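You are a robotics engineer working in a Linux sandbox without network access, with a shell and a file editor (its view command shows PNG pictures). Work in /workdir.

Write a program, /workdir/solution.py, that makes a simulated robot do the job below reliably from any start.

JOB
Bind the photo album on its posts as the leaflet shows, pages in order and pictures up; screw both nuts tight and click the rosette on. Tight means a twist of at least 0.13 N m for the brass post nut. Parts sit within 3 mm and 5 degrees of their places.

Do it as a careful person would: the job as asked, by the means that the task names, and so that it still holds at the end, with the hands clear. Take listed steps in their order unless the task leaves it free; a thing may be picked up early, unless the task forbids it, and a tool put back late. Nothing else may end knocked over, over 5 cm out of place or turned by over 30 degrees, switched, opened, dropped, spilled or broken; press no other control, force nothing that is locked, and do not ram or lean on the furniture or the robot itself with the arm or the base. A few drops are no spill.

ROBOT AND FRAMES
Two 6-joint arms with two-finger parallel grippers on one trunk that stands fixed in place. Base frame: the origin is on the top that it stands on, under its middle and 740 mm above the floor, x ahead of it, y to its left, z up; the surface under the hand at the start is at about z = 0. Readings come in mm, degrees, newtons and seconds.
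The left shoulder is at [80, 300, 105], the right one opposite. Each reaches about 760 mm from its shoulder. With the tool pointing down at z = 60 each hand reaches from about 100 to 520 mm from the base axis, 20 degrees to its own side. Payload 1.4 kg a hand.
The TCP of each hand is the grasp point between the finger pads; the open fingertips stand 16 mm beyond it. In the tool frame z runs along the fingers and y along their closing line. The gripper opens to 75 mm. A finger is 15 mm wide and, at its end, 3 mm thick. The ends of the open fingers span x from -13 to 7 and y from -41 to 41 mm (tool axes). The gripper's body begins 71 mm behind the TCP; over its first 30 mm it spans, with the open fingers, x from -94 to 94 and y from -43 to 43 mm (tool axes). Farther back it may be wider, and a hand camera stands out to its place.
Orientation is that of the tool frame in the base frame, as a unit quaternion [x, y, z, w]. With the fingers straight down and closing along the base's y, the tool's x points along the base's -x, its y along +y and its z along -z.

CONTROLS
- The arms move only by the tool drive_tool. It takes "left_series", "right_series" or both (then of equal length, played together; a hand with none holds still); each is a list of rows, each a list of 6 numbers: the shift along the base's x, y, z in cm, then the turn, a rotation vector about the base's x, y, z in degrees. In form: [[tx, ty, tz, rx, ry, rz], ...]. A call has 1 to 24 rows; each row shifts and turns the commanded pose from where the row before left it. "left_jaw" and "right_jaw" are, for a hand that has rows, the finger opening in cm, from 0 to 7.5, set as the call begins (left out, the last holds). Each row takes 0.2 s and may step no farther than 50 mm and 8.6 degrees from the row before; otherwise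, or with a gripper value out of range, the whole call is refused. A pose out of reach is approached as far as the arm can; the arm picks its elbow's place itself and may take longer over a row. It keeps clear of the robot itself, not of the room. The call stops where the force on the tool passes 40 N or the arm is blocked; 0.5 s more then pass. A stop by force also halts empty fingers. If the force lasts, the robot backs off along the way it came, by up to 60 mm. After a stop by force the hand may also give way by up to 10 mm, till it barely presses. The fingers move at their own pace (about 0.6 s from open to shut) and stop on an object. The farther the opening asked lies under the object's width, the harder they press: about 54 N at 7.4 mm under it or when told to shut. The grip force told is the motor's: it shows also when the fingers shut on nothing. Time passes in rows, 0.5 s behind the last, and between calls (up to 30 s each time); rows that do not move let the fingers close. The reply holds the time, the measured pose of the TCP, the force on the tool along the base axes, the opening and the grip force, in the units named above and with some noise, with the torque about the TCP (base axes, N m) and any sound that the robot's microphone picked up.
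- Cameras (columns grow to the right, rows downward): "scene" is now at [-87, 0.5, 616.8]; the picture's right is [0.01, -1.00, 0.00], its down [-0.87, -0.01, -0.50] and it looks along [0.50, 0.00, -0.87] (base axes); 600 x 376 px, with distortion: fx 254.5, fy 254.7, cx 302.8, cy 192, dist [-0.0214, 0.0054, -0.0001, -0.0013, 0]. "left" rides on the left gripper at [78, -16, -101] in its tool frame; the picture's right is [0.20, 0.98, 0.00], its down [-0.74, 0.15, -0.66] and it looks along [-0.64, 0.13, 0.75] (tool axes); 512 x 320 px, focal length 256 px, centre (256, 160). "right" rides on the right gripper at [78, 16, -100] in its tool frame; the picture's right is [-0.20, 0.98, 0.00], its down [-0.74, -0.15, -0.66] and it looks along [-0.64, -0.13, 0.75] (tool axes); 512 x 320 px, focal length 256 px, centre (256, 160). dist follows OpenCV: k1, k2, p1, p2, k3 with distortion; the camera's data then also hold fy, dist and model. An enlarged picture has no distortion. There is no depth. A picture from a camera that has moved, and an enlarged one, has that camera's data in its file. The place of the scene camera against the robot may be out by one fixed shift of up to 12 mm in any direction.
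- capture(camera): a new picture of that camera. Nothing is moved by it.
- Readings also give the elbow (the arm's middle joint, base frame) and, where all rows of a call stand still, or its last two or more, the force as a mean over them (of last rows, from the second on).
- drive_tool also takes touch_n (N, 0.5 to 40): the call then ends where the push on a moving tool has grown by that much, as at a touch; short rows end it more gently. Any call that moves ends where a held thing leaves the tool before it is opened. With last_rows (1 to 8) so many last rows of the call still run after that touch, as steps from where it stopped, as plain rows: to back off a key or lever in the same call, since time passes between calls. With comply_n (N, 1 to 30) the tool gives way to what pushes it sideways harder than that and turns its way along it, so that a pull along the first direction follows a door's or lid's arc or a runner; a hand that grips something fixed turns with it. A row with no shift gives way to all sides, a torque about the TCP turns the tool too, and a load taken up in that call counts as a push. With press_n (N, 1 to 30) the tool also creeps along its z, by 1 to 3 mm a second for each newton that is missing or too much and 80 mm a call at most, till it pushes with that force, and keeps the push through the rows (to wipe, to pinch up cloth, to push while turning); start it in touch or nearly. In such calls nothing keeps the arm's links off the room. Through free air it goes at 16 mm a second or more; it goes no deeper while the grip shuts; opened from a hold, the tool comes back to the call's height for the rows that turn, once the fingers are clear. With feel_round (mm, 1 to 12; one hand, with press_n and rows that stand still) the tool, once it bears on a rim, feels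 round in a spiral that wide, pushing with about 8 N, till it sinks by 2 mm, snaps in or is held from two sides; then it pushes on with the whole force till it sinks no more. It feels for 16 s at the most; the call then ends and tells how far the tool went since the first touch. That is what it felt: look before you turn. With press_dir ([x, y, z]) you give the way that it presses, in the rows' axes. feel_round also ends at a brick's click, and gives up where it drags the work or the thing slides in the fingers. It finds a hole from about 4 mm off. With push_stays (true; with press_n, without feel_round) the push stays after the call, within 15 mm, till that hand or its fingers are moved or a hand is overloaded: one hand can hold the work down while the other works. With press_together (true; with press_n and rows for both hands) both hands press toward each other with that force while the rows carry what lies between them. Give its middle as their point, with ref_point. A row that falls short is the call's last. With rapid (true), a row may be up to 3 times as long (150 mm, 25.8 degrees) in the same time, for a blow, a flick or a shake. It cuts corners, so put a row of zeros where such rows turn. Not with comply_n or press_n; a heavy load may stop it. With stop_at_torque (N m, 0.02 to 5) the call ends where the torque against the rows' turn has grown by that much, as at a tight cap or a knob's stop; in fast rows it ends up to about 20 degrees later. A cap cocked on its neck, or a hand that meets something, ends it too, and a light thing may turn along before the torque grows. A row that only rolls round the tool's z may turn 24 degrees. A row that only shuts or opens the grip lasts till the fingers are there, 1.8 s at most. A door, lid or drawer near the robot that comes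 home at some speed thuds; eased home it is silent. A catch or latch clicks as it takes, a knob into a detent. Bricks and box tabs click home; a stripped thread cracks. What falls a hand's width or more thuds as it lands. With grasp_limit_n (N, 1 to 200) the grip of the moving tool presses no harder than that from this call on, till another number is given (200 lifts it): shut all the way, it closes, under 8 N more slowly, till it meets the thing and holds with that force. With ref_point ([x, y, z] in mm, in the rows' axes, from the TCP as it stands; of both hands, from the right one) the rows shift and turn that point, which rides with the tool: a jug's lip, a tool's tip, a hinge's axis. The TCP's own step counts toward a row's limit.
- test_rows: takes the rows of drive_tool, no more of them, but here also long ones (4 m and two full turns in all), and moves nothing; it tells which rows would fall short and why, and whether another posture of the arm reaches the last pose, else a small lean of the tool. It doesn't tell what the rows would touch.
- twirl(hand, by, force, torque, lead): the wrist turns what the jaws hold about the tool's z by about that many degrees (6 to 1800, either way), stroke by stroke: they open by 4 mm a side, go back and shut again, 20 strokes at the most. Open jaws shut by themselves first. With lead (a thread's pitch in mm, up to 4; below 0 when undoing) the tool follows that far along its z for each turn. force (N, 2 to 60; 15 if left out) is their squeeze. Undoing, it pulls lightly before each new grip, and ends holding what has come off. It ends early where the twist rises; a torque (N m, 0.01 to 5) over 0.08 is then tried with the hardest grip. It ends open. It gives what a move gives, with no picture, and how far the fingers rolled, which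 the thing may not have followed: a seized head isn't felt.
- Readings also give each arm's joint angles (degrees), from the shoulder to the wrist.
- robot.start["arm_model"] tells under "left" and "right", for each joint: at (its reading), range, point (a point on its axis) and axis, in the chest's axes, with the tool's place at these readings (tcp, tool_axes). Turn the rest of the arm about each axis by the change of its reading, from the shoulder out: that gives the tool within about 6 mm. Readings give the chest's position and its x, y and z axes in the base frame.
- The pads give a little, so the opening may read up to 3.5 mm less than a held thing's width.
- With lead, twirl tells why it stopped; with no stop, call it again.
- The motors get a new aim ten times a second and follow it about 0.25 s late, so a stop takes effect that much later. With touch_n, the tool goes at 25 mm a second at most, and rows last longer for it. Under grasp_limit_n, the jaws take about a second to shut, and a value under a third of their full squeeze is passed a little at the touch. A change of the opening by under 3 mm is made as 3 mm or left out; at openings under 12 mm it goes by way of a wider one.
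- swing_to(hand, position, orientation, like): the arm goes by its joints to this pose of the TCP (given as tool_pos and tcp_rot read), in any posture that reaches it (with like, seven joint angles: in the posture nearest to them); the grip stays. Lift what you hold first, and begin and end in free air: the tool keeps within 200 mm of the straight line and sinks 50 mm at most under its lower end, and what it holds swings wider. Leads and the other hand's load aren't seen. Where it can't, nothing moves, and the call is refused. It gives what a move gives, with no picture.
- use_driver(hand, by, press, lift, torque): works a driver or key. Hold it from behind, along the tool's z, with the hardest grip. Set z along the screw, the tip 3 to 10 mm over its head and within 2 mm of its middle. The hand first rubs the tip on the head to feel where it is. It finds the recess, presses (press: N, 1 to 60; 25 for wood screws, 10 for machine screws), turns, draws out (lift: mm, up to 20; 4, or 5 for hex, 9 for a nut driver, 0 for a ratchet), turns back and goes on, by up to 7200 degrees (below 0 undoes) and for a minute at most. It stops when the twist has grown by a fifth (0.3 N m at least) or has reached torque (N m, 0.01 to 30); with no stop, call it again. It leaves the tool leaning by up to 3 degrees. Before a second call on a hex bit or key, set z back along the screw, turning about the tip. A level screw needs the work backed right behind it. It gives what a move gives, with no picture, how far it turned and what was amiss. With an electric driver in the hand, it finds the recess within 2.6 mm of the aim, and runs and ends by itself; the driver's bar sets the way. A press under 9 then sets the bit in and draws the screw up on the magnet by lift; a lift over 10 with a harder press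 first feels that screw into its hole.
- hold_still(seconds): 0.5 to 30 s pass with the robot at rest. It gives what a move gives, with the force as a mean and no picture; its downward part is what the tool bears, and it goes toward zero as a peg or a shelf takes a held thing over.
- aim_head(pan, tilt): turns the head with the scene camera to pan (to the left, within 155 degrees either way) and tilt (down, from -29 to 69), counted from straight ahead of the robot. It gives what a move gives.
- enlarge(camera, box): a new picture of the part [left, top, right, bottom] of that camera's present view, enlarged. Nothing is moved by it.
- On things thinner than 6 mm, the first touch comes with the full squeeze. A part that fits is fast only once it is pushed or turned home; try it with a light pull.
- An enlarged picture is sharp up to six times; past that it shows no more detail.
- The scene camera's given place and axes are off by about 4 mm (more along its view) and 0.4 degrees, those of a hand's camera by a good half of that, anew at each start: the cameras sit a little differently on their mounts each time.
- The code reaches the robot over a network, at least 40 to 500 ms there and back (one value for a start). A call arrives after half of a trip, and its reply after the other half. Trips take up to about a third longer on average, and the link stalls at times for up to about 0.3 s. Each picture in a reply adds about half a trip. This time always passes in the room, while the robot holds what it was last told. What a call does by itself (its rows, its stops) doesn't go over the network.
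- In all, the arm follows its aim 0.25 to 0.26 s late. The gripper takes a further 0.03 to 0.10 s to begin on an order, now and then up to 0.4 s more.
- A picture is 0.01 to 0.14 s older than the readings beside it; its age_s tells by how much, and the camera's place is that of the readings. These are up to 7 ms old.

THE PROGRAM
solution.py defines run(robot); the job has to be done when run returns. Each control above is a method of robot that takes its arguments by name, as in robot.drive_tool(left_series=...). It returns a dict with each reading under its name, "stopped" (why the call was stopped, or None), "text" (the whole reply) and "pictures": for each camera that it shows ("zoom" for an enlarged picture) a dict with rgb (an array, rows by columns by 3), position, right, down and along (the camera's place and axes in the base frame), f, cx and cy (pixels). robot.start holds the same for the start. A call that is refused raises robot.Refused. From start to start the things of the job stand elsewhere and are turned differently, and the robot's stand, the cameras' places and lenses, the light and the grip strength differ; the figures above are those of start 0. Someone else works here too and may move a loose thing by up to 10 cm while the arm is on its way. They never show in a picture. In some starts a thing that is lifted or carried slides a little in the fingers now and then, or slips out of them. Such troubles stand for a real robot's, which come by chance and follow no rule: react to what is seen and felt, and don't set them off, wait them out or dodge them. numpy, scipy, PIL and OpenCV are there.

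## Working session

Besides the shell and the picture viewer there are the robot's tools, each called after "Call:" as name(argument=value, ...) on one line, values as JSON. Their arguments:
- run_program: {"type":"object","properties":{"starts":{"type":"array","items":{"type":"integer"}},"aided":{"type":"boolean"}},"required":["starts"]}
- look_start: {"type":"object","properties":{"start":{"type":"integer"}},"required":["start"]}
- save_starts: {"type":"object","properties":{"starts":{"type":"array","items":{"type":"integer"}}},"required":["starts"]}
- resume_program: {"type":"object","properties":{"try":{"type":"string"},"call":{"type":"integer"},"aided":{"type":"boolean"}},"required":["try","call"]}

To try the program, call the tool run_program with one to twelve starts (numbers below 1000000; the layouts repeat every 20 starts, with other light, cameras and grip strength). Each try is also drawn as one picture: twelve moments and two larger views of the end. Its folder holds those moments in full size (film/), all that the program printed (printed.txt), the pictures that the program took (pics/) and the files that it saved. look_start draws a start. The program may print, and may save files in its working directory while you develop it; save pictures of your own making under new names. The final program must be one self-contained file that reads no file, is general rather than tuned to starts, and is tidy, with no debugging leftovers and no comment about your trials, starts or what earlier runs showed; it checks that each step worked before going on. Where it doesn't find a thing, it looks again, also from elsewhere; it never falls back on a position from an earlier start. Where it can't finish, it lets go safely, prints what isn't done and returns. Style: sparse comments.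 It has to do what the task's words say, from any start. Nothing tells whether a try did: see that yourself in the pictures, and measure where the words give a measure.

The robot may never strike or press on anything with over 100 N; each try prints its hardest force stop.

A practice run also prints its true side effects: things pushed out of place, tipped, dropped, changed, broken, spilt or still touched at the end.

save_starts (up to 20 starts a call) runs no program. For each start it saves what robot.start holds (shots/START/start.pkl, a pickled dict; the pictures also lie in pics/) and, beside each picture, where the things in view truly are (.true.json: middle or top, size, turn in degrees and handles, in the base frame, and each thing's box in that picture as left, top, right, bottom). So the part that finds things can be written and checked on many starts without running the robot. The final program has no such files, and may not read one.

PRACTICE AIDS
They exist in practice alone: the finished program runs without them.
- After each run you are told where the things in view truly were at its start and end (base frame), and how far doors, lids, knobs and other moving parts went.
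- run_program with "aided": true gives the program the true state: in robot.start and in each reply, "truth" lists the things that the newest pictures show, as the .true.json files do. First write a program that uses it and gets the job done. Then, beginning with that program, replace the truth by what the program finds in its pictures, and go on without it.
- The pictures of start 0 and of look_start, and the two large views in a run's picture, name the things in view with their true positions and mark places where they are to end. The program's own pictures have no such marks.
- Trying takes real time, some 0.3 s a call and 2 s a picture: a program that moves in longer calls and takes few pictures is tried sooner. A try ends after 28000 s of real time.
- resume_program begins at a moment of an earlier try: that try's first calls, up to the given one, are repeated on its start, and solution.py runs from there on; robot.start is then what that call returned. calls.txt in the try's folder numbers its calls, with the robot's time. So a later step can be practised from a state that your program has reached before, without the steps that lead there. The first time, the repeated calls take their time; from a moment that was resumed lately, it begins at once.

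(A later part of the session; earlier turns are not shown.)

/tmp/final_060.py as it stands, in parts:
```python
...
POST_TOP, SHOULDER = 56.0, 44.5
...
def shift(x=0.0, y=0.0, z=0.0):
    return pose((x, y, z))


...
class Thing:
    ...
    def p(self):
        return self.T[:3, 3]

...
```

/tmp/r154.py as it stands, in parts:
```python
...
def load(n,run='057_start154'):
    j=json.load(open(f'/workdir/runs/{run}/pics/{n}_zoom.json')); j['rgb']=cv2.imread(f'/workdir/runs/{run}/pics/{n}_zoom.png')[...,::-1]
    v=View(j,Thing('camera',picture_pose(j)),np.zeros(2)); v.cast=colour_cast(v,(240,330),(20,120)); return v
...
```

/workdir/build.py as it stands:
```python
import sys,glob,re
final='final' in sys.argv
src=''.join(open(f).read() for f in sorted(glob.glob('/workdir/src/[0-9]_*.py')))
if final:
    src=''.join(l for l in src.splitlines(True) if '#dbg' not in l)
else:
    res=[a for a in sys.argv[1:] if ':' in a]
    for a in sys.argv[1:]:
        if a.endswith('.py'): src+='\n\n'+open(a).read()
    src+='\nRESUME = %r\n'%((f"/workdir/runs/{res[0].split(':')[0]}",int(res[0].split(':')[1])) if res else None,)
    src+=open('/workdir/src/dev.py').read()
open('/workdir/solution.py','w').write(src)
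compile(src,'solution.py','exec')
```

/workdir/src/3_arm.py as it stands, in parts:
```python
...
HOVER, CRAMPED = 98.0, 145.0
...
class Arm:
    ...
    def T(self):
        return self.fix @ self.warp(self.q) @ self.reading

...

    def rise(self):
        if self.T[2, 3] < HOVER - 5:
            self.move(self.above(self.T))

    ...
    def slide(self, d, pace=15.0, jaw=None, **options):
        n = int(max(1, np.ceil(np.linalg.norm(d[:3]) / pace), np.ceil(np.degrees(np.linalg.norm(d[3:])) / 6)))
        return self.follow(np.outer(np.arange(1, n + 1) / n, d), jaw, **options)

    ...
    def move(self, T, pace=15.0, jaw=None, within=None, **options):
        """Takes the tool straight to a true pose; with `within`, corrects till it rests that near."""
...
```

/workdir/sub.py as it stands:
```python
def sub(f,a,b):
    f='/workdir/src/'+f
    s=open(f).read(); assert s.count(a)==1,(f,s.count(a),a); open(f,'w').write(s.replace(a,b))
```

```bash
cd /workdir; cat src/5_flat.py
```

```text
class Stacker(Job):
    """Threads the flat parts on the posts. The scene camera and the idle hand's camera guide each one in."""

    def seat_height(self):
        return thickness('back') + sum(thickness(t.kind) for t in self.stack)

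    def place(self, kind, z):
        """The pose of a part with its holes on the posts, its underside z above that of the back cover."""
        return self.posts.T @ shift(20.0 * (kind == 'spacer'), 0, z)

    def footing(self, kind):
        """How low the fingertips may go beside the next part: to the back cover's nest, the stack, or a photo."""
        return max(RAILS - MAT, self.seat_height() + 4 * (kind == 'spacer'))

    def grip_across(self, thing, plan, yaw, tilt, roll, offset):
        """A grip across a flat part's width that goes as deep as its surroundings allow: cost, pose on it, opening."""
        R, width, choices = spin(y=roll) @ pointing(yaw, tilt), 2 * half_width(thing.kind), []
        depth = min(4, SHOULDER - 3 - self.footing(thing.kind)) + abs(roll) * width / 200
        tips = carry(R, TIP)
        G = shift(-tips[:, 0].mean(), offset - tips[:, 1].mean(), -depth - tips[:, 2].min()) @ R
        for spare in (20, 10):
            opening = min(75, width + spare)
            rise = max(0, 0.5 - self.clearance(plan, thing.T @ G, skin(opening)))
            cost = (rise / 2 + 3 * max(0, rise - 5) + 20 / spare
                    + abs(tilt) * (0.1 if tilt < 0 else 0.3) + abs(offset) * 0.15 + abs(roll))
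            choices.append((cost, shift(z=min(rise, depth + 1)) @ G, opening))
        return min(choices, key=lambda c: c[0])

    def plan_flat(self, thing):
        """The best grip with which an arm can both take a flat part and thread it, as (arm, pose on it, opening)."""
        album = [self.place(thing.kind, z) for z in (POST_TOP + 16, self.seat_height() + 6)]
        plan, choices = self.heights(thing), []
        offsets = (0, -12, 12, -22, 22) + (() if thing.kind == 'spacer' else (-34, 34, -46, 46))
        ways = block((90, -90), (0, -10, -20, -28, 10, 20), (0, -5, 5), offsets)
        grips = [self.grip_across(thing, plan, *way) + (way[0],) for way in ways]
        for cost, G, opening, yaw in sorted(grips, key=lambda c: c[0]):
            for arm in self.arms:
                score, room, q = cost + 2 * (yaw * arm.sign > 0) - 0.005 * arm.sign * thing.p[1], 8.0, None
                best = min((c[0] for c in choices), default=np.inf)
                for T in [thing.T, shift(z=24) @ thing.T] + album:
                    if room >= 1 and score - room < best:
                        q = arm.solve(T @ G, q)
                        room = min(room, arm.room(q))
                if room >= 1 and score - room < best:
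                    choices.append((score - room, arm, G, opening))
        if not choices:
            raise Trouble(f'the {thing.kind} part cannot be gripped where it lies')
        DBG.log('grips', thing.kind, choices[-1][1].side, choices[-1][0], choices[-1][2][:3, 3], heading(choices[-1][2]), 180 - lean(choices[-1][2]), choices[-1][3])  #dbg
        return choices[-1][1:]

    def lookout(self, arm):
        """A pose from which an arm's camera has the posts in sight from its own side."""
        centre = carry(self.posts.T, (20, 0, POST_TOP - 10))
        for azimuth, elevation, distance in ((110, 25, 400), (120, 23, 400), (125, 22, 380),
                                             (125, 22, 350), (135, 21, 350), (130, 21, 320)):
            T = arm.aimed(centre, arm.sign * azimuth, elevation, distance)
            if arm.room(arm.solve(T)) > 3:
                return T
        raise Trouble(f'the {arm.side} hand cannot watch the posts')

    def watch(self, arm):
        T = self.lookout(arm)
        if apart(arm.T, T)[0] > 20:
            arm.travel(T, 75)
            arm.rest()
            self.locate(arm, arm.look())
            self.eye = Thing('camera', arm.T @ arm.seat())

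    def make_way(self, arm, point):
        """Keeps the idle arm clear of work at a point: at its lookout if that is far enough, else folded away."""
        if np.linalg.norm((self.lookout(arm)[:3, 3] - point)[:2]) > 300:
            self.watch(arm)
        else:
            arm.park()

    def stereo(self, holder, points):
        watcher = self.other(holder)
        views = [self.head.look(points), watcher.look(points, 6)]
        views[1].camera = self.eye
        for view in views:
            holder.mask(view)
        return views

    def sight_posts(self, holder):
        """Ties the watching camera to the scene camera by the album. Hidden tips are told from the top part's holes."""
        watcher = self.other(holder)
        self.eye = Thing('camera', watcher.T @ watcher.seat())
        top = self.stack[-1] if self.stack else self.back
        views = self.stereo(holder, carry(self.posts.T, block((-32, 32), (-80, 80), (top.p[2] - MAT, POST_TOP + 10))))
        for view in views:
            for nut in (t for t in self.fitted + self.rounds if t.kind == 'nut'):
                view.hide(nut.points(), 2)
        things, nested = [top, self.posts], spread((1, 1, 0.005), (0.005, 0.005, 0.5))
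        Fit(views, things, {self.eye: spread(3, 0.3), top: spread(1, 0.3), self.posts: nested}, (4, 2))
        fit = Fit(views, things, {self.eye: spread(2, 0.1), top: spread(2, 1), self.posts: nested}, (1.5, 1, 1))
        DBG.log('posts', self.posts.p, heading(self.posts.T), [fit.count(self.posts, v) for v in views], 'top', between(self.place(top.kind, 0), top.T) * DEG, [fit.count(top, v) for v in views])  #dbg
        if not all(fit.holds(self.posts, view, 12, 0.4) for view in views):
            if not all(fit.holds(top, view, 60, 0.35) for view in views):
                raise Trouble('the album is not in sight')
            lowered = shift(z=self.posts.p[2] - top.p[2]) @ level(top.T)
            self.posts.T = lowered @ inv(self.place(top.kind, 0)) @ self.posts.T

    def refind(self, arm, thing):
        """Measures a loose flat part with the hand's camera, and with the scene camera too if it is off its rails."""
        view = arm.look()
        self.locate(arm, view, thing)
        was = thing.T  #dbg
        if thing.astray:
            above = self.head.look(around(thing, 12))
            arm.mask(above)
            Fit([view, above], [thing], {thing: spread(5, 5)}, (6, 3, 1.5))
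        fit = Fit([view], [thing], {thing: spread((3, 3, 1), (0.3, 0.3, 2))}, (6, 3, 1.5, 1))
        DBG.log('refind', thing.kind, between(was, thing.T) * DEG, fit.count(), fit.edges[0].holes)  #dbg
        if not fit.holds(hits=50, share=0.5):
            raise Trouble(f'the {thing.kind} part has moved')

    def pick(self, thing):
        kind = thing.kind
        for _ in range(1 + thing.astray):
            arm, G, opening = self.plan_flat(thing)
            high = arm.within_reach(shift(z=max(20, MAT + POST_TOP + 16 - thing.p[2])) @ thing.T @ G)
            self.make_way(self.other(arm), thing.p)
            arm.travel(high, opening)
            self.refind(arm, thing)
        arm.move(shift(z=18) @ thing.T @ G)
        self.refind(arm, thing)
        arm.move(thing.T @ G, pace=8, within=1.2)
        DBG.log('at grip', between(thing.T @ G, arm.T) * DEG, arm.force)  #dbg
        if apart(arm.T, thing.T @ G)[0] > 5:
            raise Trouble(f'the fingers do not get round the {kind} part')
        if not arm.grip(thing, 2 * half_width(kind)):
            arm.jaw(opening)
            raise Trouble(f'the grip missed the {kind} part')
        if thing in self.loose:
            self.loose.remove(thing)
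            self.berth = thing.T
        self.hold = inv(arm.T) @ thing.T
        arm.source = self.berth @ inv(self.hold)
        arm.slide(np.r_[0, 0, 20, 0, 0, 0], pace=10)
        arm.move(high, pace=20)
        return arm

    def in_hand(self, arm, thing):
        view = arm.look()
        thing.T = arm.T @ self.hold
        fit = Fit([view], [thing], {thing: spread(3, 3)}, (6, 3, 1.5, 1))
        DBG.log('in hand', between(arm.T @ self.hold, thing.T) * DEG, fit.count(), arm.gap)  #dbg
        if not fit.holds(hits=40, share=0.45):
            raise Trouble(f'the {thing.kind} part is askew in the fingers')
        self.hold = inv(arm.T) @ thing.T

    def track(self, arm, thing, rough):
        """Measures the held part with both watching cameras, and corrects the hand's pose by it."""
        for _ in range(3):
            thing.T = arm.T @ self.hold
            views = self.stereo(arm, around(thing, 8))
            fit = Fit(views, [thing], {thing: spread(3, 2)}, (5, 2.5, 1.2, 1) if rough else (2.5, 1.2, 1))
            DBG.log('   track', between(arm.T @ self.hold, thing.T) * DEG, [fit.count(thing, v) for v in views], 'sd', np.sqrt(np.diag(fit.covariance(thing))) * DEG)  #dbg
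            least = (15, 0.12) if rough else (30, 0.4)
            if all(fit.holds(thing, view, *least) for view in views) and fit.holds(hits=70, share=0.33):
                arm.fix = thing.T @ inv(arm.T @ self.hold) @ arm.fix
                return
            arm.rest()
            rough = True
        raise Trouble(f'the {thing.kind} part is not seen in the fingers')

    def misses(self, thing):
        """Each hole's place against its post's tip."""
        local = carry(inv(self.posts.T) @ thing.T, np.c_[holes(thing.kind), np.zeros(2)])
        return local - np.c_[POSTS, [POST_TOP] * 2]

    def insert(self, arm, thing):
        """Lines the holes up over the tips and lowers the part in measured steps till the fingers are at the stack.
        It sways past the shoulders under the threads. Where it catches it is lifted a little and centred again."""
        aim, stride, tolerance, catches = None, 99, 0.9, 0
        for _ in range(60):
            self.track(arm, thing, abs(stride) > 8)
            miss = self.misses(thing)
            off, z = np.linalg.norm(miss[:, :2], axis=1).max(), miss[:, 2] + POST_TOP
            tips = carry(inv(self.hold), fingertips(arm.gap))[:, 2].min()
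            floor = min(self.footing(thing.kind) + 2 - min(tips, 0), SHOULDER - 4.5)
            lag = 0 if aim is None or z.min() > POST_TOP + 0.5 else z.mean() - aim
            caught, on, past = lag > 2.2, z.max() < POST_TOP - 1.5, z.max() < SHOULDER - (1.8 if catches < 6 else -1)
            DBG.log('miss', miss.ravel(), lean(thing.T), arm.force, 'sent', (aim or 0) - POST_TOP, 'floor', floor - POST_TOP, 'CAUGHT' * int(caught))  #dbg
            if past and (caught or z.mean() <= floor + 2.2):
                return arm.slide(np.r_[0, 0, lag * caught, 0, 0, 0])
            aim, gain, sway = None, 0.8, 0
            if caught:
                catches, stride = catches + 1, lag + 3.5
            elif off < (2 if on else tolerance) and z.max() < POST_TOP + 4.5 and np.ptp(z) < 3:
                if past:
                    aim = max(floor, z.mean() - 15)
                elif z.max() < POST_TOP - 3.8:
                    aim, sway = SHOULDER - 4.5, 2.0
                else:
                    aim, sway = min(z.mean(), POST_TOP + 1) - 6, 1.5 * (catches > 0)
                gain, stride = 0.6, aim - z.mean()
            else:
                height = z.mean() if on else POST_TOP + (6 if off > 2 or z.max() > POST_TOP + 10 else 2.5)
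                gain, tolerance, stride = 1.0 if off > 2 else 0.8, min(tolerance + 0.1, 1.5), height - z.mean()
            centred = self.place(thing.kind, z.mean()) @ inv(self.hold)
            d = between(arm.T, centred) * [gain, gain, 1, 0.9, 0.9, gain] + np.r_[0, 0, stride, 0, 0, 0]
            if sway:
                arm.sway(d, sway, catches)
            else:
                arm.slide(d, pace=3 if abs(stride) < 8 else 5)
            if catches > 9:
                break
        raise Trouble(f'the {thing.kind} part does not go on the posts')

    def beside(self, arm, T):
        return arm.within_reach(shift(0, 150 * arm.sign, self.posts.p[2] + POST_TOP + 35 - T[2, 3]) @ T)

    def thread(self, arm, thing):
        ready = self.place(thing.kind, POST_TOP + 16)
        arm.move(self.beside(arm, ready @ inv(self.hold)), pace=30)
        self.watch(self.other(arm))
        self.in_hand(arm, thing)
        self.sight_posts(arm)
        arm.move(ready @ inv(self.hold), pace=25)
        self.insert(arm, thing)
        arm.release()
        arm.move(shift(z=self.posts.p[2] + POST_TOP + 18 - thing.p[2]) @ arm.T)

    def hanging(self, arm, kind):
        """The next part as both watching cameras see it on the posts, or None."""
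        views = self.stereo(arm, carry(self.posts.T, block((-32, 32), (-80, 80), (0, POST_TOP + 10))))
        best, most = None, 0
        for z in np.arange(self.seat_height(), POST_TOP, 6):
            thing = Thing(kind, self.place(kind, z))
            fit = Fit(views, [thing], {thing: spread((1, 1, 3), (2, 1 if kind == 'spacer' else 4, 0.5))}, (4, 2, 1))
            DBG.log('hanging', z - self.seat_height(), between(self.place(kind, self.seat_height()), thing.T) * DEG, [fit.count(thing, v) for v in views])  #dbg
            fits = fit.holds(thing, views[0], 50, 0.4) and fit.holds(hits=max(110, most), share=0.45)
            if fits and np.abs(self.misses(thing)[:, :2]).max() < 4.5 and views[0].shows(thing):
                best, most = thing, fit.count()[0]
        return best

    def tamp(self, thing):
        """Wipes a part that hangs on the posts to and fro with the shut fingertips, so that it centres and sinks."""
        arm, miss = self.nearer(self.posts), self.misses(thing)
        z = miss[:, 2] + POST_TOP
        self.watch(self.other(arm))
        spot = shift(21.5, np.clip(10 * (z[1] - z[0]), -20, 20), z.max() + thickness(thing.kind) + 5)
        T = self.posts.T @ spot @ pointing(-90 * arm.sign, -10) @ shift(2, 0, -FINGERTIP)
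        arm.travel(arm.above(T), 0)
        self.locate(arm, arm.look())
        arm.move(T, within=1.5)
        toward = unit(-miss.mean(0) * [1, 1, 0])
        way = np.vstack([np.outer([0, 0, 0, 2, 4, 6, 4, 2, 0, -2, -4, -2], toward),
                         np.outer([0, 2, 4, 2, 0, -2, -4, -2, 0], np.cross(UP, toward))])
        arm.follow(np.c_[way, 0 * way], press_n=3, press_dir=[0, 0, -1])
        DBG.log('tamp', between(T, arm.T) * DEG, arm.force)  #dbg
        arm.slide(np.r_[0, 0, 25, 0, 0, 0])
        arm.rise()
        return arm

    def seated(self, arm, kind):
        """Tells whether the next part is on the stack. One that hangs on the posts is pushed down or threaded anew."""
        for attempt in range(5):
            arm.travel(self.beside(arm, self.posts.T @ pointing(-90 * arm.sign)), 75)
            self.watch(self.other(arm))
            thing = self.hanging(arm, kind)
            if thing is None:
                return False
            height = self.misses(thing)[:, 2].max() + POST_TOP
            if height - self.seat_height() < 2.8:
                thing.T = self.place(kind, self.seat_height())
                self.stack.append(thing)
                return True
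            if attempt % 2 and height > SHOULDER - 2 and lean(thing.T) < 8:
                self.placer = arm = self.pick(thing)
                self.thread(arm, thing)
            else:
                self.placer = arm = self.tamp(thing)
        raise Trouble(f'the {kind} part sticks on the posts')

    def next_part(self, kind):
        known = [t for t in self.loose if t.kind == kind]
        if not known:
            raise Trouble(f'no {kind} part is to be seen')
        return min(known, key=lambda t: (not t.astray, t.p[0]))

    def add(self, kind):
        arm = next((arm for arm in self.arms if arm.load), None)
        if arm is None and self.disturbed:
            if self.placer and self.seated(self.placer, kind):
                return
            self.review()
        self.placer = arm = arm or self.pick(self.next_part(kind))
        self.thread(arm, arm.load)
        if not self.seated(arm, kind):
            raise Trouble(f'the {kind} part is not on the posts')
```

```bash
cd /workdir; awk '$2>560 && $2<720' runs/060_start184/calls.txt | awk '{printf "%s:%s:%s ", $1,$2,substr($4,1,5)}'; echo; ls runs/060_start184/pics | wc -l; ls runs/060_start184/pics | sed -n 1,6p; cat src/9_run.py; sed -n 215,281p src/7_fit.py
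```

```text
491:560.2:drive 492:562.2:drive 493:562.5:enlar 494:562.8:enlar 495:567.3:drive 496:569.3:drive 497:569.5:captu 498:571.3:drive 499:571.5:captu 500:573.2:drive 501:574.4:drive 502:575.6:drive 503:577.3:drive 504:578.8:drive 505:580.4:drive 506:582.5:drive 507:586.5:drive 508:587.7:hold_ 509:588.0:captu 510:588.4:captu 511:588.7:enlar 512:589.1:enlar 513:591.7:drive 514:591.9:enlar 515:592.3:enlar 516:594.0:drive 517:594.3:enlar 518:594.6:enlar 519:596.3:drive 520:596.5:enlar 521:596.9:enlar 522:598.4:drive 523:598.6:enlar 524:599.0:enlar 525:600.9:drive 526:601.1:enlar 527:601.5:enlar 528:603.4:drive 529:603.6:enlar 530:604.0:enlar 531:609.7:drive 532:609.9:enlar 533:610.3:enlar 534:611.8:drive 535:613.1:drive 536:614.6:drive 537:616.6:drive 538:616.9:enlar 539:617.2:enlar 540:619.8:drive 541:621.1:hold_ 542:621.3:captu 543:623.5:drive 544:623.7:captu 545:625.5:drive 546:625.7:captu 547:627.5:drive 548:628.6:drive 549:629.8:drive 550:630.9:drive 551:633.1:drive 552:634.7:drive 553:636.2:drive 554:638.2:drive 555:638.5:captu 556:638.9:enlar 557:639.2:enlar 558:641.5:drive 559:641.8:enlar 560:642.1:enlar 561:644.0:drive 562:644.2:enlar 563:644.6:enlar 564:646.4:drive 565:646.6:enlar 566:647.0:enlar 567:648.9:drive 568:649.1:enlar 569:649.5:enlar 570:655.2:drive 571:655.4:enlar 572:655.8:enlar 573:657.3:drive 574:657.5:enlar 575:657.9:enlar 576:659.4:drive 577:659.7:enlar 578:660.0:enlar 579:665.7:drive 580:665.9:enlar 581:666.3:enlar 582:667.8:drive 583:669.2:drive 584:670.4:hold_ 585:671.6:hold_ 586:675.2:drive 587:678.0:drive 588:680.8:drive 589:685.2:drive 590:688.9:drive 591:690.2:hold_ 592:690.4:captu 593:690.8:enlar 594:691.2:enlar 595:693.5:drive 596:694.8:hold_ 597:695.1:captu 598:698.2:drive 599:698.5:captu 600:700.4:drive 601:700.6:captu 602:702.4:drive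 603:703.5:drive 604:704.7:drive 605:705.9:drive 606:707.6:drive 607:709.2:drive 608:710.7:drive 609:713.1:drive 610:713.3:captu 611:713.6:enlar 612:714.0:enlar 613:716.6:drive 614:716.8:enlar 615:717.2:enlar 616:719.1:drive 617:719.3:enlar 618:719.7:enlar 
974
000_left.json
000_left.png
000_right.json
000_right.png
000_scene.json
000_scene.png


def run(robot):
    job = DBG.load(robot)  #dbg
    if job: return job.work()  #dbg
    Binder(robot).work()
            raise Trouble('the fingers do not find the rosette on its stud')
        aim = arm.T[2, 3]
        for _ in range(16):
            reply, aim = arm.slide(np.r_[0, 0, -2, 0, 0, 0], pace=2), aim - 2
            DBG.log('press', arm.T[:3, 3], lean(arm.T), arm.force)  #dbg
            snapped = 'snap' in str(reply.get('heard'))
            if snapped or reply['stopped'] or arm.force[2] > 34:
                break
        if not reply['stopped']:
            arm.slide(np.r_[0, 0, max(0, arm.T[2, 3] - aim - 3), 0, 0, 0], pace=4)
        arm.release()
        arm.slide(np.r_[0, 0, 25, 0, 0, 0])
        if self.depth(arm, rosette, 2) < (4.5 if snapped else 6.1):
            raise Trouble('the rosette has not clicked on')
        self.fitted.append(rosette)

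    def engaged(self, arm):
        """Whether the round part in a hand is on its post or stud, so that a pull would lift the album."""
        if not arm.load or arm.load.kind not in RADIUS:
            return False
        miss = (arm.T @ self.hold)[:3, 3] - self.target(len(self.fitted))
        return np.linalg.norm(miss[:2]) < 3 and miss[2] < -2.5

    def lift_clear(self, arm):
        arm.rest()
        if self.engaged(arm) or (not arm.load and arm.gap < 60):
            arm.release()
        arm.rise()

    def fold_away(self, arm):
        if arm.load:
            arm.put_back()
            self.placer = None
        arm.park()

    def recover(self, keep):
        """Gets both hands clear. Unless it is to be kept for another go, a held part goes back to where it lay."""
        album = self.posts.p if self.posts else 0
        arms = sorted(self.arms, key=lambda a: (bool(a.load), -np.linalg.norm(a.T[:3, 3] - album)))
        for action, arm in product((self.lift_clear, self.fold_away), arms):
            try:
                if action == self.lift_clear or not (keep and arm.load):
                    action(arm)
            except Exception as trouble:
                print(f'While clearing the {arm.side} hand: {trouble}.')

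    def work(self):
        steps = [('finding the album', self.survey), ('finding the small parts', self.scan)]
        steps += [(f'calibrating the {arm.side} arm', self.calibrate, arm) for arm in self.arms]
        steps += [(f'the {kind} part', self.add, kind) for kind in LEAFLET]
        steps += [('the first nut', self.fit_nut, 0), ('the second nut', self.fit_nut, 1)]
        steps += [('the rosette', self.click_on)]
        failures = 0
        while self.done < len(steps) and failures < 6:
            DBG.save(self)  #dbg
            name, step, *arguments = steps[self.done]
            try:
                step(*arguments)
                self.done, failures, self.disturbed, self.placer = self.done + 1, 0, False, None
            except Exception as trouble:
                print(f'Trouble with {name}: {trouble}.')
                DBG.log('TROUBLE', traceback.format_exc()[-600:])  #dbg
                failures, self.disturbed = failures + 1, True
                self.recover(keep=failures % 2)
        self.recover(keep=False)
        undone = ', '.join(step[0] for step in steps[self.done:])
        print(f'Not done: {undone}.' if undone else 'The album is bound.')
```

```bash
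cd /workdir; cat > solution.py <<'EOF'
def run(robot):
    s = robot.start
    for k in s:
        if k.startswith('right') or k in ('stopped',):
            print(k, s[k])
    print(s['text'][:900])
    print(robot.test_rows(right_series=[[0, 0, 1, 0, 0, 0]] * 5)['text'][:900])
    r = robot.drive_tool(right_series=[[0, 0, 1.2, 0, 0, 0]] * 3 + [[0] * 6])
    print(r['text'][:900])
EOF
python3 - <<'EOF'
import pickle,glob
s=pickle.load(open(sorted(glob.glob('/workdir/shots/*/start.pkl'))[0],'rb'))
print(s['arm_model']['right']['range'], s['arm_model']['right']['at'])
EOF
```

```text
[[-148.0, 173.0], [-88.0, 118.0], [0.0, 0.0], [2.0, 175.0], [-88.0, 88.0], [2.0, 178.0], [-118.0, 118.0]] [0.24, 24.84, 0.0, 72.8, 82.23, 89.8, 0.42]
```

Call:
resume_program(try="060_start184", call=583)

```text
start 184: the program ran to its end; ended at 671 s after 2 calls; force stops 0; side effects: none; picture: runs/061_start184/film.png
truly, at the start (base frame, mm): blue album page middle [341.0, 282.0, 23.0], turned -90.0 degrees; brown spacer strip middle [255.0, -108.0, 21.0], turned -90.0 degrees; yellow album page middle [515.0, -108.0, 23.0], turned -90.0 degrees; brown spacer strip middle [305.0, -108.0, 21.0], turned -90.0 degrees; pink album page middle [515.0, 282.0, 23.0], turned -90.0 degrees; brown spacer strip middle [355.0, -108.0, 21.0], turned -90.0 degrees; green album page middle [254.0, 282.0, 23.0], turned -90.0 degrees; brown spacer strip middle [455.0, 87.0, 21.0], turned -90.0 degrees; orange album page middle [428.0, -108.0, 23.0], turned -90.0 degrees; brown spacer strip middle [505.0, 87.0, 21.0], turned -90.0 degrees; teal front cover middle [428.0, 282.0, 24.0], turned -90.0 degrees; brass post nut middle [139.0, -68.0, 7.0], turned -41.0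 degrees; brass post nut middle [202.0, -13.0, 16.0], turned 118.0 degrees; red rosette stud middle [195.0, 83.0, 13.0], turned 104.0 degrees; letter e block middle [418.0, -282.0, 21.0], turned -93.0 degrees; heart block middle [344.0, -282.0, 21.0], turned -89.0 degrees
truly, at the end (base frame, mm): blue album page middle [351.0, 86.0, 17.0], turned -90.0 degrees; yellow album page middle [351.0, 87.0, 24.0], turned -90.0 degrees; pink album page middle [350.0, 86.0, 31.0], turned -90.0 degrees; green album page middle [350.0, 87.0, 38.0], turned -90.0 degrees; brown spacer strip middle [371.0, 87.0, 40.0], turned -90.0 degrees; orange album page middle [351.0, 87.0, 45.0], turned -90.0 degrees; brown spacer strip middle [505.0, 87.0, 21.0], turned -90.0 degrees; teal front cover middle [428.0, 282.0, 24.0], turned -90.0 degrees; brass post nut middle [139.0, -68.0, 7.0], turned -41.0 degrees; brass post nut middle [202.0, -13.0, 16.0], turned 118.0 degrees; red rosette stud middle [195.0, 83.0, 13.0], turned 103.0 degrees; teal back cover middle [351.0, 87.0, 37.0], turned -90.0 degrees; grey project board middle [380.0, 87.0, 10.0], turned -90.0 degrees; red ribbon spool middle [254.0, 439.0, 32.0], turned 0.0 degrees; yellow ribbon spool middle [171.0, 439.0, 32.0], turned 0.0 degrees; pink ribbon spool middle [254.0, 495.0, 32.0], turned 0.0 degrees
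stopped None
right_tool_pos [357.6, 82.2, 61.8]
right_tcp_rot [0.716, -0.688, -0.098, -0.062]
right_force [-3.2, -5.3, -1.6]
right_mean force [-3.94, -4.77, -1.3]
right_torque [0.01, 0.02, 0.03]
right_finger_gap 71.0
right_grip_force 0.0
right_joint angles [51.8, 54.7, 0.0, 37.8, 79.2, 79.5, -39.7]
right_elbow [206.1, -115.0, 257.9]
right joints allow a turn about the tool's z of [160.0, -80.0]
time_s: 669.2
left_tool_pos: [244.2, 305.1, 153.3]
left_tcp_rot: [0.535, 0.814, -0.12, 0.192]
left_force: [0.1, 0.3, 0.0]
left_mean force: [0.14, -0.21, 0.18]
left_torque: [0.0, -0.01, -0.01]
left_finger_gap: 74.5
left_grip_force: 0.1
left_joint angles: [-11.8, -22.9, 0.0, 115.9, 80.9, 64.5, -77.1]
left_elbow: [-21.1, 282.9, 348.0]
right_tool_pos: [357.6, 82.2, 61.8]
right_tcp_rot: [0.716, -0.688, -0.098, -0.062]
right_force: [-3.2, -5.3, -1.6]
right_mean force: [-3.94, -4.77, -1.3]
right_torque: [0.01, 0.02, 0.03]
right_finger_gap: 71.0
right_grip_force: 0.0
right_joint angles: [51.8, 54.7, 0.0, 37.8, 79.2, 79.5, -39.7]
right_elbow: [206.1, -115.0, 257.9]
right joints allow a turn about the tool's z of: [160.0, -80.0]
chest position: [0.1, -0.1, 104.9]
chest axes: [[1.0, 0.0, 0.0], [0.0, 1.0, 0.0], [0.0, 0.0, 1.0]]
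head pan, tilt: [11.9, 55.1]
right hand would fall short: row 4 (row 4: joint 4 at its end (1 is at the shoulder); short by 11.0 mm and 0.0 degrees; no clear posture reaches the last pose from here; it does with the tool turned by [0.0, -15.0, -3.0] degrees about the base axes)
time_s: 670.9
left_tool_pos: [244.2, 305.1, 153.3]
left_tcp_rot: [0.535, 0.814, -0.12, 0.192]
left_force: [0.5, -0.8, -0.3]
left_torque: [0.0, 0.03, 0.0]
left_finger_gap: 74.5
left_grip_force: 0.1
left_joint angles: [-11.8, -22.9, 0.0, 115.9, 80.9, 64.5, -77.1]
left_elbow: [-21.1, 282.9, 348.0]
right_tool_pos: [355.3, 80.6, 85.4]
right_tcp_rot: [0.718, -0.687, -0.097, -0.062]
right_force: [4.0, 3.7, 0.7]
right_torque: [-0.01, 0.07, 0.02]
right_finger_gap: 71.0
right_grip_force: 0.0
right_joint angles: [52.0, 57.3, 0.0, 27.3, 87.2, 79.7, -39.8]
right_elbow: [209.1, -108.9, 248.0]
right hand out of reach, approached as far as the arm can: row 3 (row 3: joint 4 at its end (1 is at the shoulder); short by 9.0 mm and 0.0 degrees)
right joints allow a turn about the tool's z of: [0.0, -80.0]
chest position: [0.1, -0.1, 104.9]
chest axes: [[1.0, 0.0, 0.0], [0.0, 1.0, 0.0], [0.0, 0.0, 1.0]]
head
```

```bash
cd /workdir; cp /tmp/final_060.py solution.py; sed -n 1,214p src/7_fit.py; grep -n "rise()" src/*.py | wc -l
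```

```text
SNUG, TIGHT, FIRM = 0.1, 0.13, 0.28


class Binder(Handler):
    """Screws the nuts down and clicks the rosette on. Places 0 and 1 are the posts, place 2 is the stud."""

    def target(self, k):
        if k < 2:
            return carry(self.posts.T, (*POSTS[k], POST_TOP))
        return carry(self.stack[-1].T, (*STUD, thickness('cover') + STUD_HEIGHT))

    def over(self, k, yaw, height):
        """The upright tool pose that has the held part's underside that high over a post or the stud."""
        R = pointing(yaw)
        return shift(*(self.target(k) + height * UP - carry(R, self.hold[:3, 3]))) @ R

    def anchor(self, arm, others=()):
        """Corrects a hand's pose by its own view of the cover; gives the view, or None."""
        cover = self.stack[-1]
        view = arm.look(np.vstack([around(cover, 3), carry(arm.T, block((-25, 25), (-25, 25), (0, 25)))]))
        for nut in self.fitted:
            view.hide(nut.points(), 2)
        clear = view.clear.copy()
        if arm.load:
            view.hide(Thing(arm.load.kind, arm.T @ self.hold).points(), 4)
        fit = Fit([view], [cover, *others], {view.camera: spread((3, 3, 2), 0.3)}, (5, 2, 1, 1))
        view.clear = clear
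        DBG.log('   anchor', between(arm.T @ arm.seat(), view.camera.T) * DEG, fit.count())  #dbg
        if not fit.holds(hits=45, share=0.27):
            return None
        arm.fix = view.camera.T @ inv(arm.T @ arm.seat()) @ arm.fix
        return view

    def from_side(self, arm, points):
        view = self.other(arm).look(points, 6)
        view.camera = self.eye
        arm.mask(view)
        return view

    def askew(self, views, thing, hits):
        """Whether the held part's outlines fit much better if it is tipped in the fingers."""
        for azimuth in range(0, 360, 60):
            trial = round_part(thing.kind, middle(thing), (spin(z=azimuth) @ spin(y=20))[:3, 2])
            if Fit(views, [trial], {trial: spread(2, 6)}).count()[0] > 1.4 * max(hits, 30) and lean(trial.T) > 12:
                return True
        return False

    def track_round(self, arm, thing, k):
        """Measures the held part against the album with both hands' cameras."""
        for reach in (2.5, 4, 6):
            own, point = self.anchor(arm), self.target(k)
            thing.T = arm.T @ self.hold
            if own is not None:
                side = self.from_side(arm, np.vstack([around(thing, 12), point]))
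                side.hide(point + lathe([(3, 0), (3, -12)], n=8), 1)
                fit = Fit([own, side], [thing], {thing: spread(2, 2 if k < 2 else 0.3)}, (reach, 2, 1, 1))
                DBG.log('   track', between(arm.T @ self.hold, thing.T) * DEG, fit.count(thing, own), fit.count(thing, side), 'in hand', carry(inv(arm.T), middle(thing)), 'miss', thing.p - point, 'lean', lean(thing.T), arm.force)  #dbg
                if not fit.holds(share=0.45) and self.askew([own, side], thing, fit.count()[0]):
                    raise Trouble(f'the {thing.kind} is askew in the fingers')
                if all(fit.holds(thing, view, 8, 0.25) for view in (own, side)):
                    self.hold = inv(arm.T) @ thing.T
                    return thing.p - point
            arm.rest()
        raise Trouble(f'the {thing.kind} is not seen in the fingers')

    def aside(self, arm, yaw):
        """A pose to wait at, out of the watching cameras' way."""
        T = shift(*self.target(2)[:2] + (0, 170 * arm.sign), HOVER)
        poses = [arm.within_reach(T @ pointing(yaw + a)) for a in (0, 20, 40, 60)]
        return max(poses, key=lambda P: min(2.5, arm.room(arm.solve(P))))

    def put_on(self, arm, thing, k, depth):
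        """Lines the held part up over a post or the stud and slides it on that far."""
        yaw = max((-105, -90, -120, -135, -75),
                  key=lambda a: min(4, *(arm.room(arm.solve(self.over(k, a, h))) for h in (0, 16))))
        arm.travel(self.aside(arm, yaw))
        self.watch(self.other(arm))
        self.sight_posts(arm)
        arm.travel(hover(self.over(k, yaw, 0)))
        self.placer = arm
        pushes = 0
        for i in range(24):
            miss = self.track_round(arm, thing, k)
            if miss[2] < -depth:
                return
            if miss[2] < 4 and np.linalg.norm(miss[:2]) < (0.7 + 0.04 * i if miss[2] > -1.5 else 2) and pushes < 4:
                pushes, gain, height = pushes + 1, 0.5, min(miss[2], 1) - 3.5
            else:
                pushes, gain, height = 0, 0.8, 2.5
            arm.slide(between(arm.T, self.over(k, yaw, height)) * [gain, gain, 1, 1, 1, 0], pace=4)
        raise Trouble(f'the {thing.kind} does not go on')

    def at_post(self, arm, k, yaw):
        """The tool pose that has the pads on a nut on post k, leaning outward if the arm's reach asks for that."""
        top = self.target(k)
        across = np.cross(unit((top - arm.pivots[0]) * [1, 1, 0]), UP)
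        for angle in np.radians(np.arange(0, 10, 0.5)):
            T = pose(top, turn(across * angle)) @ pointing(yaw) @ shift(2, 0, -11.5 if k < 2 else -14)
            if arm.room(arm.solve(T)) > 2.5:
                break
        return T

    def arc(self, arm, k, end, step):
        start = end + (heading(arm.T) - end) % 360 - 180
        start -= 360 * round((start - arm.bearing(self.target(k))) / 360)
        return [self.at_post(arm, k, yaw) for yaw in np.linspace(start, end, int(abs(end - start) / step) + 2)]

    def depth(self, arm, thing, k):
        """How far a part's underside is below the tip of its post or stud, gauged by the cover; 0 if it isn't there."""
        tip = self.target(k)
        view = self.from_side(arm, tip + block(*[(-25, 25)] * 3))
        view.camera, clear = Thing('camera', self.eye.T), view.clear.copy()
        for j in range(k + 1):
            view.hide(self.target(j) + lathe([(16, -11), (16, 12)]))
        Fit([view], [self.stack[-1]], {view.camera: spread((3, 3, 0.05), 0.01)}, (4, 2, 1))
        DBG.log('   slid', view.camera.p - self.eye.p)  #dbg
        view.clear = clear
        play, across = spread((0.3, 0.3, 3), 0.2), unit(np.cross(UP, tip - view.camera.p))
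        play[:3, :3] += 4 * np.outer(across, across)
        found = []
        for down in (3, 5.5, 8, 10.5):
            thing.T = pose(tip - down * UP, thing.T[:3, :3])
            found.append((Fit([view], [thing], {thing: play}, (5, 2, 1)).count(), thing.T))
        (hits, share), thing.T = max(found, key=lambda f: f[0])
        DBG.log('depth', thing.p - tip, (hits, share), [f[0][0] for f in found], DBG.truth(self.robot, thing.kind))  #dbg
        return (tip[2] - thing.p[2]) * (hits >= 20 and share >= 0.27)

    def regrip(self, arm, nut, k, yaw, squeeze, look=False):
        arm.trace(self.arc(arm, k, yaw, 23), rapid=True)
        for _ in range(2):
            if look:
                self.anchor(arm, [nut])
            if apart(arm.T, self.at_post(arm, k, yaw))[0] > 1.5:
                arm.move(self.at_post(arm, k, yaw), within=1.5)
            arm.jaw(0, grasp_limit_n=squeeze)
            DBG.log('regrip', between(self.at_post(arm, k, yaw), arm.T) * DEG, arm.gap, arm.force)  #dbg
            if abs(arm.gap + 1 - 2 * RADIUS['nut']) < 3:
                return
            arm.jaw(40)
            look = True
        raise Trouble('the fingers do not find the nut on its post')

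    def wind(self, arm, k, yaw, torque, drop):
        """Turns the gripped nut clockwise to that yaw or till the twist reaches the torque, and lets go."""
        fast = torque <= SNUG
        poses = self.arc(arm, k, yaw, 15 if fast else 3)
        poses = [shift(z=-drop * i / len(poses)) @ T for i, T in enumerate(poses)]
        stop = arm.trace(poses, catch_up=False, rapid=fast, stop_at_torque=torque)['stopped'] or ''
        DBG.log('wind', torque, stop[:60], heading(arm.T) % 360 - 180, between(poses[-1], arm.T)[:3], arm.gap, arm.force, arm.twist)  #dbg
        arm.jaw(40)
        return stop

    def tighten(self, arm, nut, k):
        """Short pulls under the hardest grip, till two of them meet the torque. A weak grip slips before FIRM."""
        ahead, met = arm.bearing(self.target(k)), 0
        for torque in (FIRM,) * 5 + (TIGHT + 0.05,) * 3:
            self.regrip(arm, nut, k, ahead + 70, 200, True)
            met += 'torque' in self.wind(arm, k, ahead + 40, torque, 0)
            if met == 2:
                return True
        return False

    def screw(self, arm, nut, k):
        """Runs a nut down in long strokes under a light grip and tightens it."""
        ahead, drop = arm.bearing(self.target(k)), 1.0
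        arm.jaw(40)
        for stroke in range(32):
            self.regrip(arm, nut, k, ahead + 95, 25, stroke == 0)
            if self.wind(arm, k, ahead - 95, SNUG, drop) and self.tighten(arm, nut, k):
                break
            if stroke % 3 == 2:
                drop = 3.0 if 0 < self.depth(arm, nut, k) < 7 else 1.0
        else:
            raise Trouble('a nut does not come tight')
        arm.move(arm.within_reach(shift(z=24) @ arm.T))
        if self.depth(arm, nut, k) < 9:
            raise Trouble('a nut is tight but not down on the cover')

    def resume(self, arm, kind, k):
        """The part that an earlier go has left on a post or the stud, with the open fingers round it; or None."""
        yaw = arm.bearing(self.target(k)) - 60
        arm.travel(self.aside(arm, yaw), 45)
        self.watch(self.other(arm))
        self.sight_posts(arm)
        thing = Thing(kind, np.eye(4))
        if self.depth(arm, thing, k) < (2 if k < 2 else 4):
            return None
        T = self.at_post(arm, k, yaw)
        arm.travel(arm.above(T))
        self.anchor(arm, [thing])
        arm.move(T, within=1.5)
        return thing

    def mount(self, kind, k):
        """Gets a round part on its post or stud with the nearer arm, and leaves the hand there."""
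        arm = self.nearer(self.posts)
        thing = self.resume(arm, kind, k) if self.placer and not arm.load else None
        if thing is None:
            thing = arm.load or self.fetch(kind, arm)
            DBG.save(self)  #dbg
            self.put_on(arm, thing, k, 5 if k < 2 else 3.5)
        return arm, thing

    def fit_nut(self, k):
        arm, nut = self.mount('nut', k)
        self.screw(arm, nut, k)
        self.fitted.append(nut)

    def click_on(self):
        """Presses the rosette on its stud a little harder each time, till it snaps."""
        arm, rosette = self.mount('rosette', 2)
        if not (arm.load or arm.grip(rosette, 2 * RADIUS['rosette'])):
5
```

View /workdir/runs/060_start180/film.png

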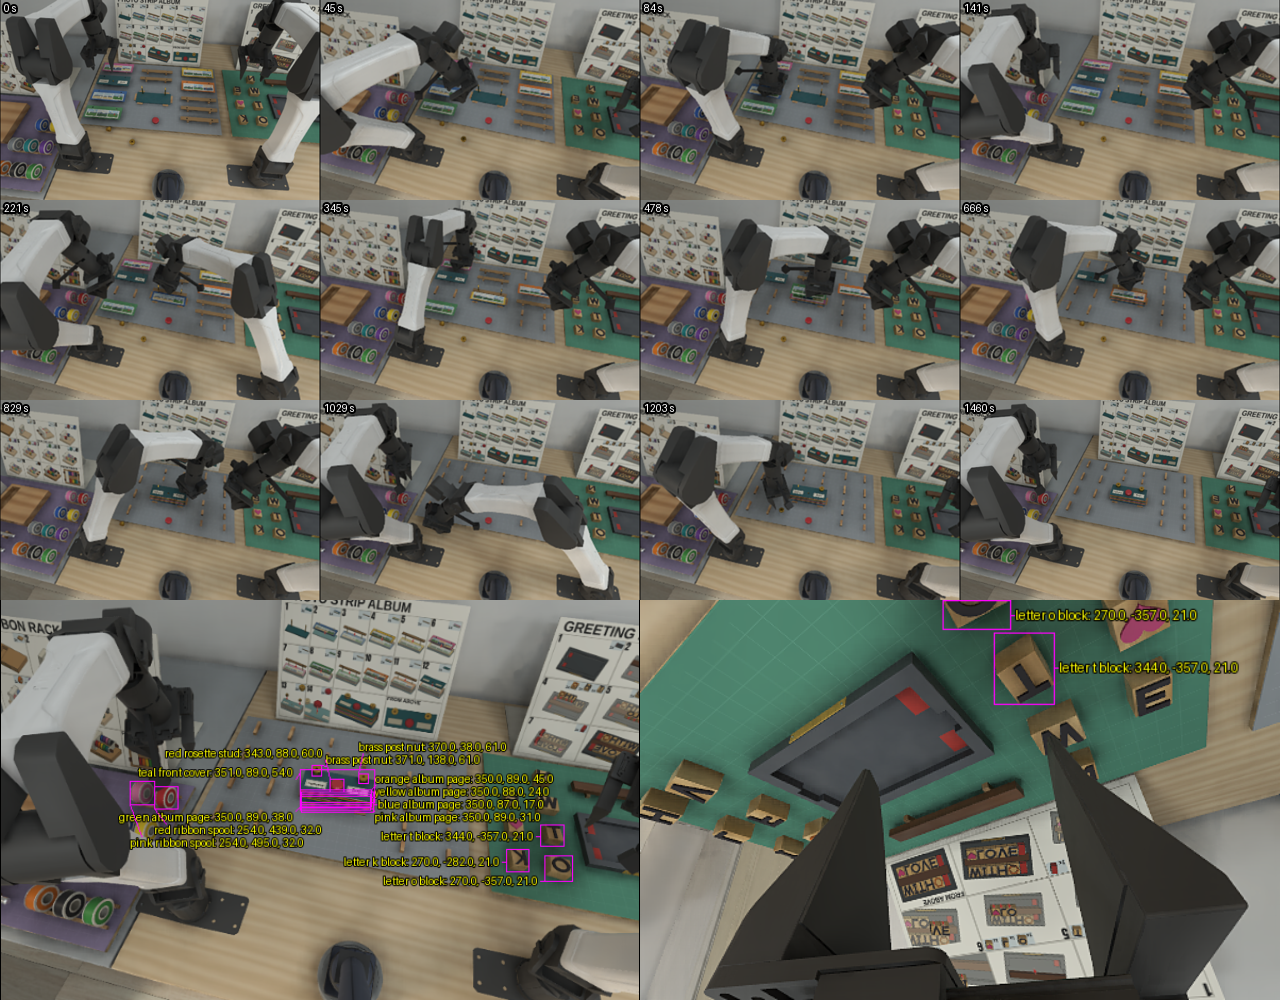

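```bash
cd /workdir; awk '$2>1080 && $2<1260' runs/060_start180/calls.txt | awk '{printf "%s:%d:%s ", $1,$2,substr($4,1,2)}'; echo; ls runs/060_start180/pics | grep png | awk -F_ '$1>=900' | tr '\n' ' ' | cut -c1-900; cat mont.py | head -30
```

```text
905:1080:dr 906:1082:dr 907:1083:dr 908:1084:ho 909:1086:dr 910:1090:dr 911:1090:en 912:1090:en 913:1095:te 914:1097:dr 915:1097:en 916:1100:dr 917:1100:en 918:1103:dr 919:1104:dr 920:1106:dr 921:1108:dr 922:1109:dr 923:1109:en 924:1110:te 925:1114:dr 926:1118:dr 927:1119:ho 928:1119:ca 929:1120:en 930:1120:en 931:1120:te 932:1122:dr 933:1122:en 934:1122:en 935:1124:ho 936:1124:en 937:1124:en 938:1126:dr 939:1126:en 940:1126:en 941:1127:dr 942:1128:en 943:1128:en 944:1129:dr 945:1129:en 946:1130:en 947:1131:dr 948:1131:en 949:1131:en 950:1133:dr 951:1133:en 952:1133:en 953:1134:dr 954:1135:en 955:1135:en 956:1136:dr 957:1136:en 958:1137:en 959:1138:dr 960:1138:en 961:1139:en 962:1140:dr 963:1140:en 964:1141:en 965:1142:dr 966:1142:en 967:1143:en 968:1144:dr 969:1144:en 970:1144:en 971:1146:dr 972:1146:en 973:1147:en 974:1148:dr 975:1148:en 976:1148:en 977:1150:dr 978:1150:en 979:1150:en 980:1152:dr 981:1152:en 982:1152:en 983:1154:dr 984:1154:en 985:1154:en 986:1156:dr 987:1156:en 988:1156:en 989:1157:dr 990:1158:en 991:1158:en 992:1159:dr 993:1159:en 994:1160:en 995:1161:dr 996:1161:en 997:1162:en 998:1163:dr 999:1163:en 1000:1164:en 1001:1165:dr 1002:1165:en 1003:1166:en 1004:1167:dr 1005:1167:en 1006:1167:en 1007:1169:dr 1008:1170:ho 1009:1171:ho 1010:1172:dr 1011:1176:dr 1012:1176:te 1013:1181:dr 1014:1183:dr 1015:1184:dr 1016:1186:dr 1017:1187:dr 1018:1189:ho 1019:1190:dr 1020:1192:dr 1021:1193:en 1022:1193:en 1023:1198:te 1024:1200:dr 1025:1200:en 1026:1202:dr 1027:1203:en 1028:1205:dr 1029:1207:dr 1030:1208:dr 1031:1210:dr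 1032:1211:dr 1033:1211:en 1034:1212:te 1035:1217:dr 1036:1221:dr 1037:1222:ho 1038:1222:ca 1039:1222:en 1040:1222:en 1041:1223:te 1042:1224:dr 1043:1224:en 1044:1225:en 1045:1227:dr 1046:1227:en 1047:1227:en 1048:1228:dr 1049:1228:en 1050:1229:en 1051:1230:dr 1052:1230:en 1053:1230:en 1054:1232:dr 1055:1232:en 1056:1232:en 1057:1234:dr 1058:1234:en 1059:1234:en 1060:1235:dr 1061:1235:en 1062:1236:en 1063:1237:dr 1064:1239:dr 1065:1239:en 1066:1240:dr 1067:1241:dr 1068:1244:dr 1069:1247:dr 1070:1248:dr 1071:1251:dr 1072:1253:dr 1073:1257:dr 1074:1259:dr 
1000_zoom.png 1001_zoom.png 1003_zoom.png 1004_zoom.png 1006_zoom.png 1007_zoom.png 1009_zoom.png 1010_zoom.png 1012_zoom.png 1013_zoom.png 1015_zoom.png 1016_zoom.png 1018_zoom.png 1019_zoom.png 1022_zoom.png 1023_zoom.png 1025_zoom.png 1026_zoom.png 1028_zoom.png 1029_zoom.png 1031_zoom.png 1032_zoom.png 1034_zoom.png 1035_zoom.png 1037_zoom.png 1038_zoom.png 1040_zoom.png 1041_zoom.png 1043_zoom.png 1044_zoom.png 1046_zoom.png 1047_zoom.png 1049_zoom.png 1050_zoom.png 1052_zoom.png 1053_zoom.png 1055_zoom.png 1056_zoom.png 1058_zoom.png 1059_zoom.png 1061_zoom.png 1062_zoom.png 1064_zoom.png 1065_zoom.png 1080_zoom.png 1081_zoom.png 1084_zoom.png 1087_zoom.png 1093_zoom.png 1098_right.png 1099_zoom.png 1100_zoom.png 1103_zoom.png 1104_zoom.png 1106_zoom.png 1107_zoom.png 1109_zoom.png 1110_zoom.png 1112_zoom.png 1113_zoom.png 1115_zoom.png 1116_zoom.png 1118_zoom.png 1119_zoom.png 112
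import sys
from PIL import Image, ImageDraw
def mont(files,out,cols=3,scale=1.0):
    ims=[Image.open(f).convert('RGB') for f in files]
    w=int(max(i.width for i in ims)*scale);h=int(max(i.height for i in ims)*scale)
    W=Image.new('RGB',(w*cols,h*((len(ims)+cols-1)//cols)))
    for k,i in enumerate(ims):
        i=i.resize((int(i.width*scale),int(i.height*scale)),Image.LANCZOS)
        ImageDraw.Draw(i).text((3,3),files[k].split('/')[-1],fill=(255,255,0))
        W.paste(i,(w*(k%cols),h*(k//cols)))
    W.save(out)
if __name__=='__main__':
    mont(sys.argv[4:],sys.argv[1],int(sys.argv[2]),float(sys.argv[3]))
```

```bash
cd /workdir; cmp solution.py /tmp/final_060.py && echo same; P=runs/060_start180/pics; ls $P | grep png | awk -F_ '$1>=990 && $1<=1002' | tr '\n' ' '; python3 mont.py /tmp/m.png 4 0.62 $P/1000_zoom.png $P/1001_zoom.png $P/1012_zoom.png $P/1013_zoom.png $P/1034_zoom.png $P/1035_zoom.png $P/1064_zoom.png $P/1065_zoom.png $P/1103_zoom.png $P/1104_zoom.png $P/1118_zoom.png $P/1119_zoom.png
```

```text
same
1000_zoom.png 1001_zoom.png 991_zoom.png 992_zoom.png 994_zoom.png 995_zoom.png 997_zoom.png 998_zoom.png 
```

View /tmp/m.png

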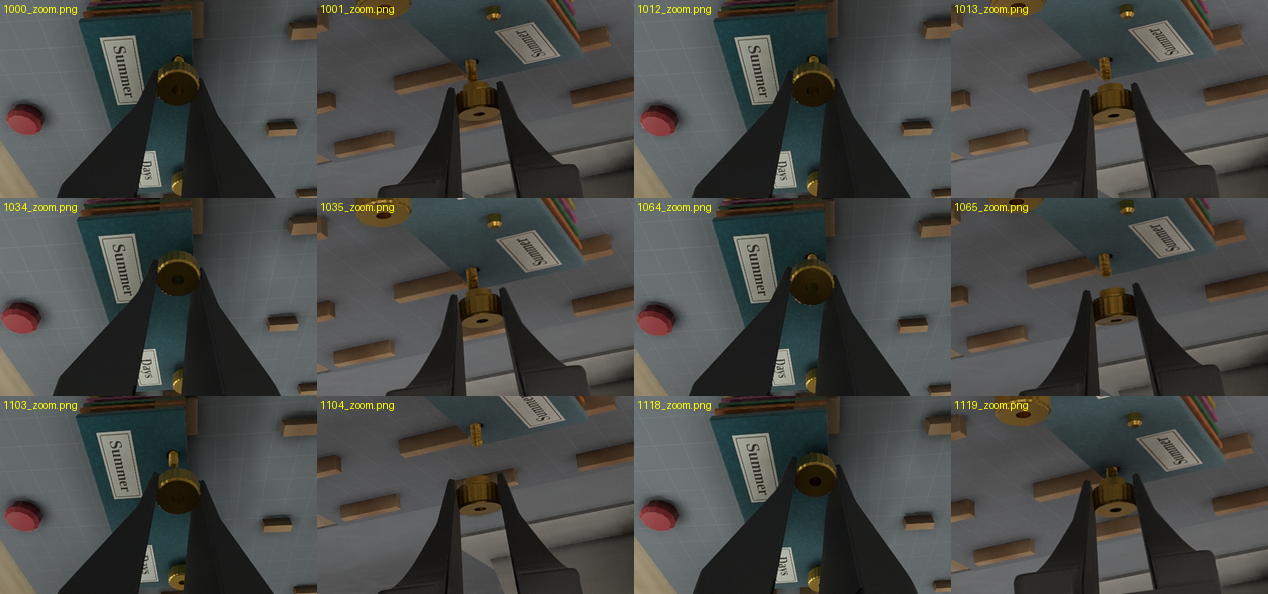

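```bash
cd /workdir; cp -r src /tmp/src_bak11; python3 - <<'EOF'
from sub import sub
sub('3_arm.py', """    def rise(self):
        if self.T[2, 3] < HOVER - 5:""", """    def rise(self):
        self.fix = np.eye(4)
        if self.T[2, 3] < HOVER - 5:""")
sub('5_flat.py', """        arm.move(shift(z=self.posts.p[2] + POST_TOP + 18 - thing.p[2]) @ arm.T)""",
 """        arm.slide(np.r_[0, 0, self.posts.p[2] + POST_TOP + 18 - thing.p[2], 0, 0, 0])""")
EOF
python3 build.py final; python3 /tmp/lint.py; diff /tmp/final_060.py solution.py; cp solution.py /tmp/final_062.py
```

```text
unused def run
1974 lines; >120: 0 >130: 0 max 120 docstrings 112 comments 1
[]
822a823
>         self.fix = np.eye(4)
1378c1379
<         arm.move(shift(z=self.posts.p[2] + POST_TOP + 18 - thing.p[2]) @ arm.T)
---
>         arm.slide(np.r_[0, 0, self.posts.p[2] + POST_TOP + 18 - thing.p[2], 0, 0, 0])
```

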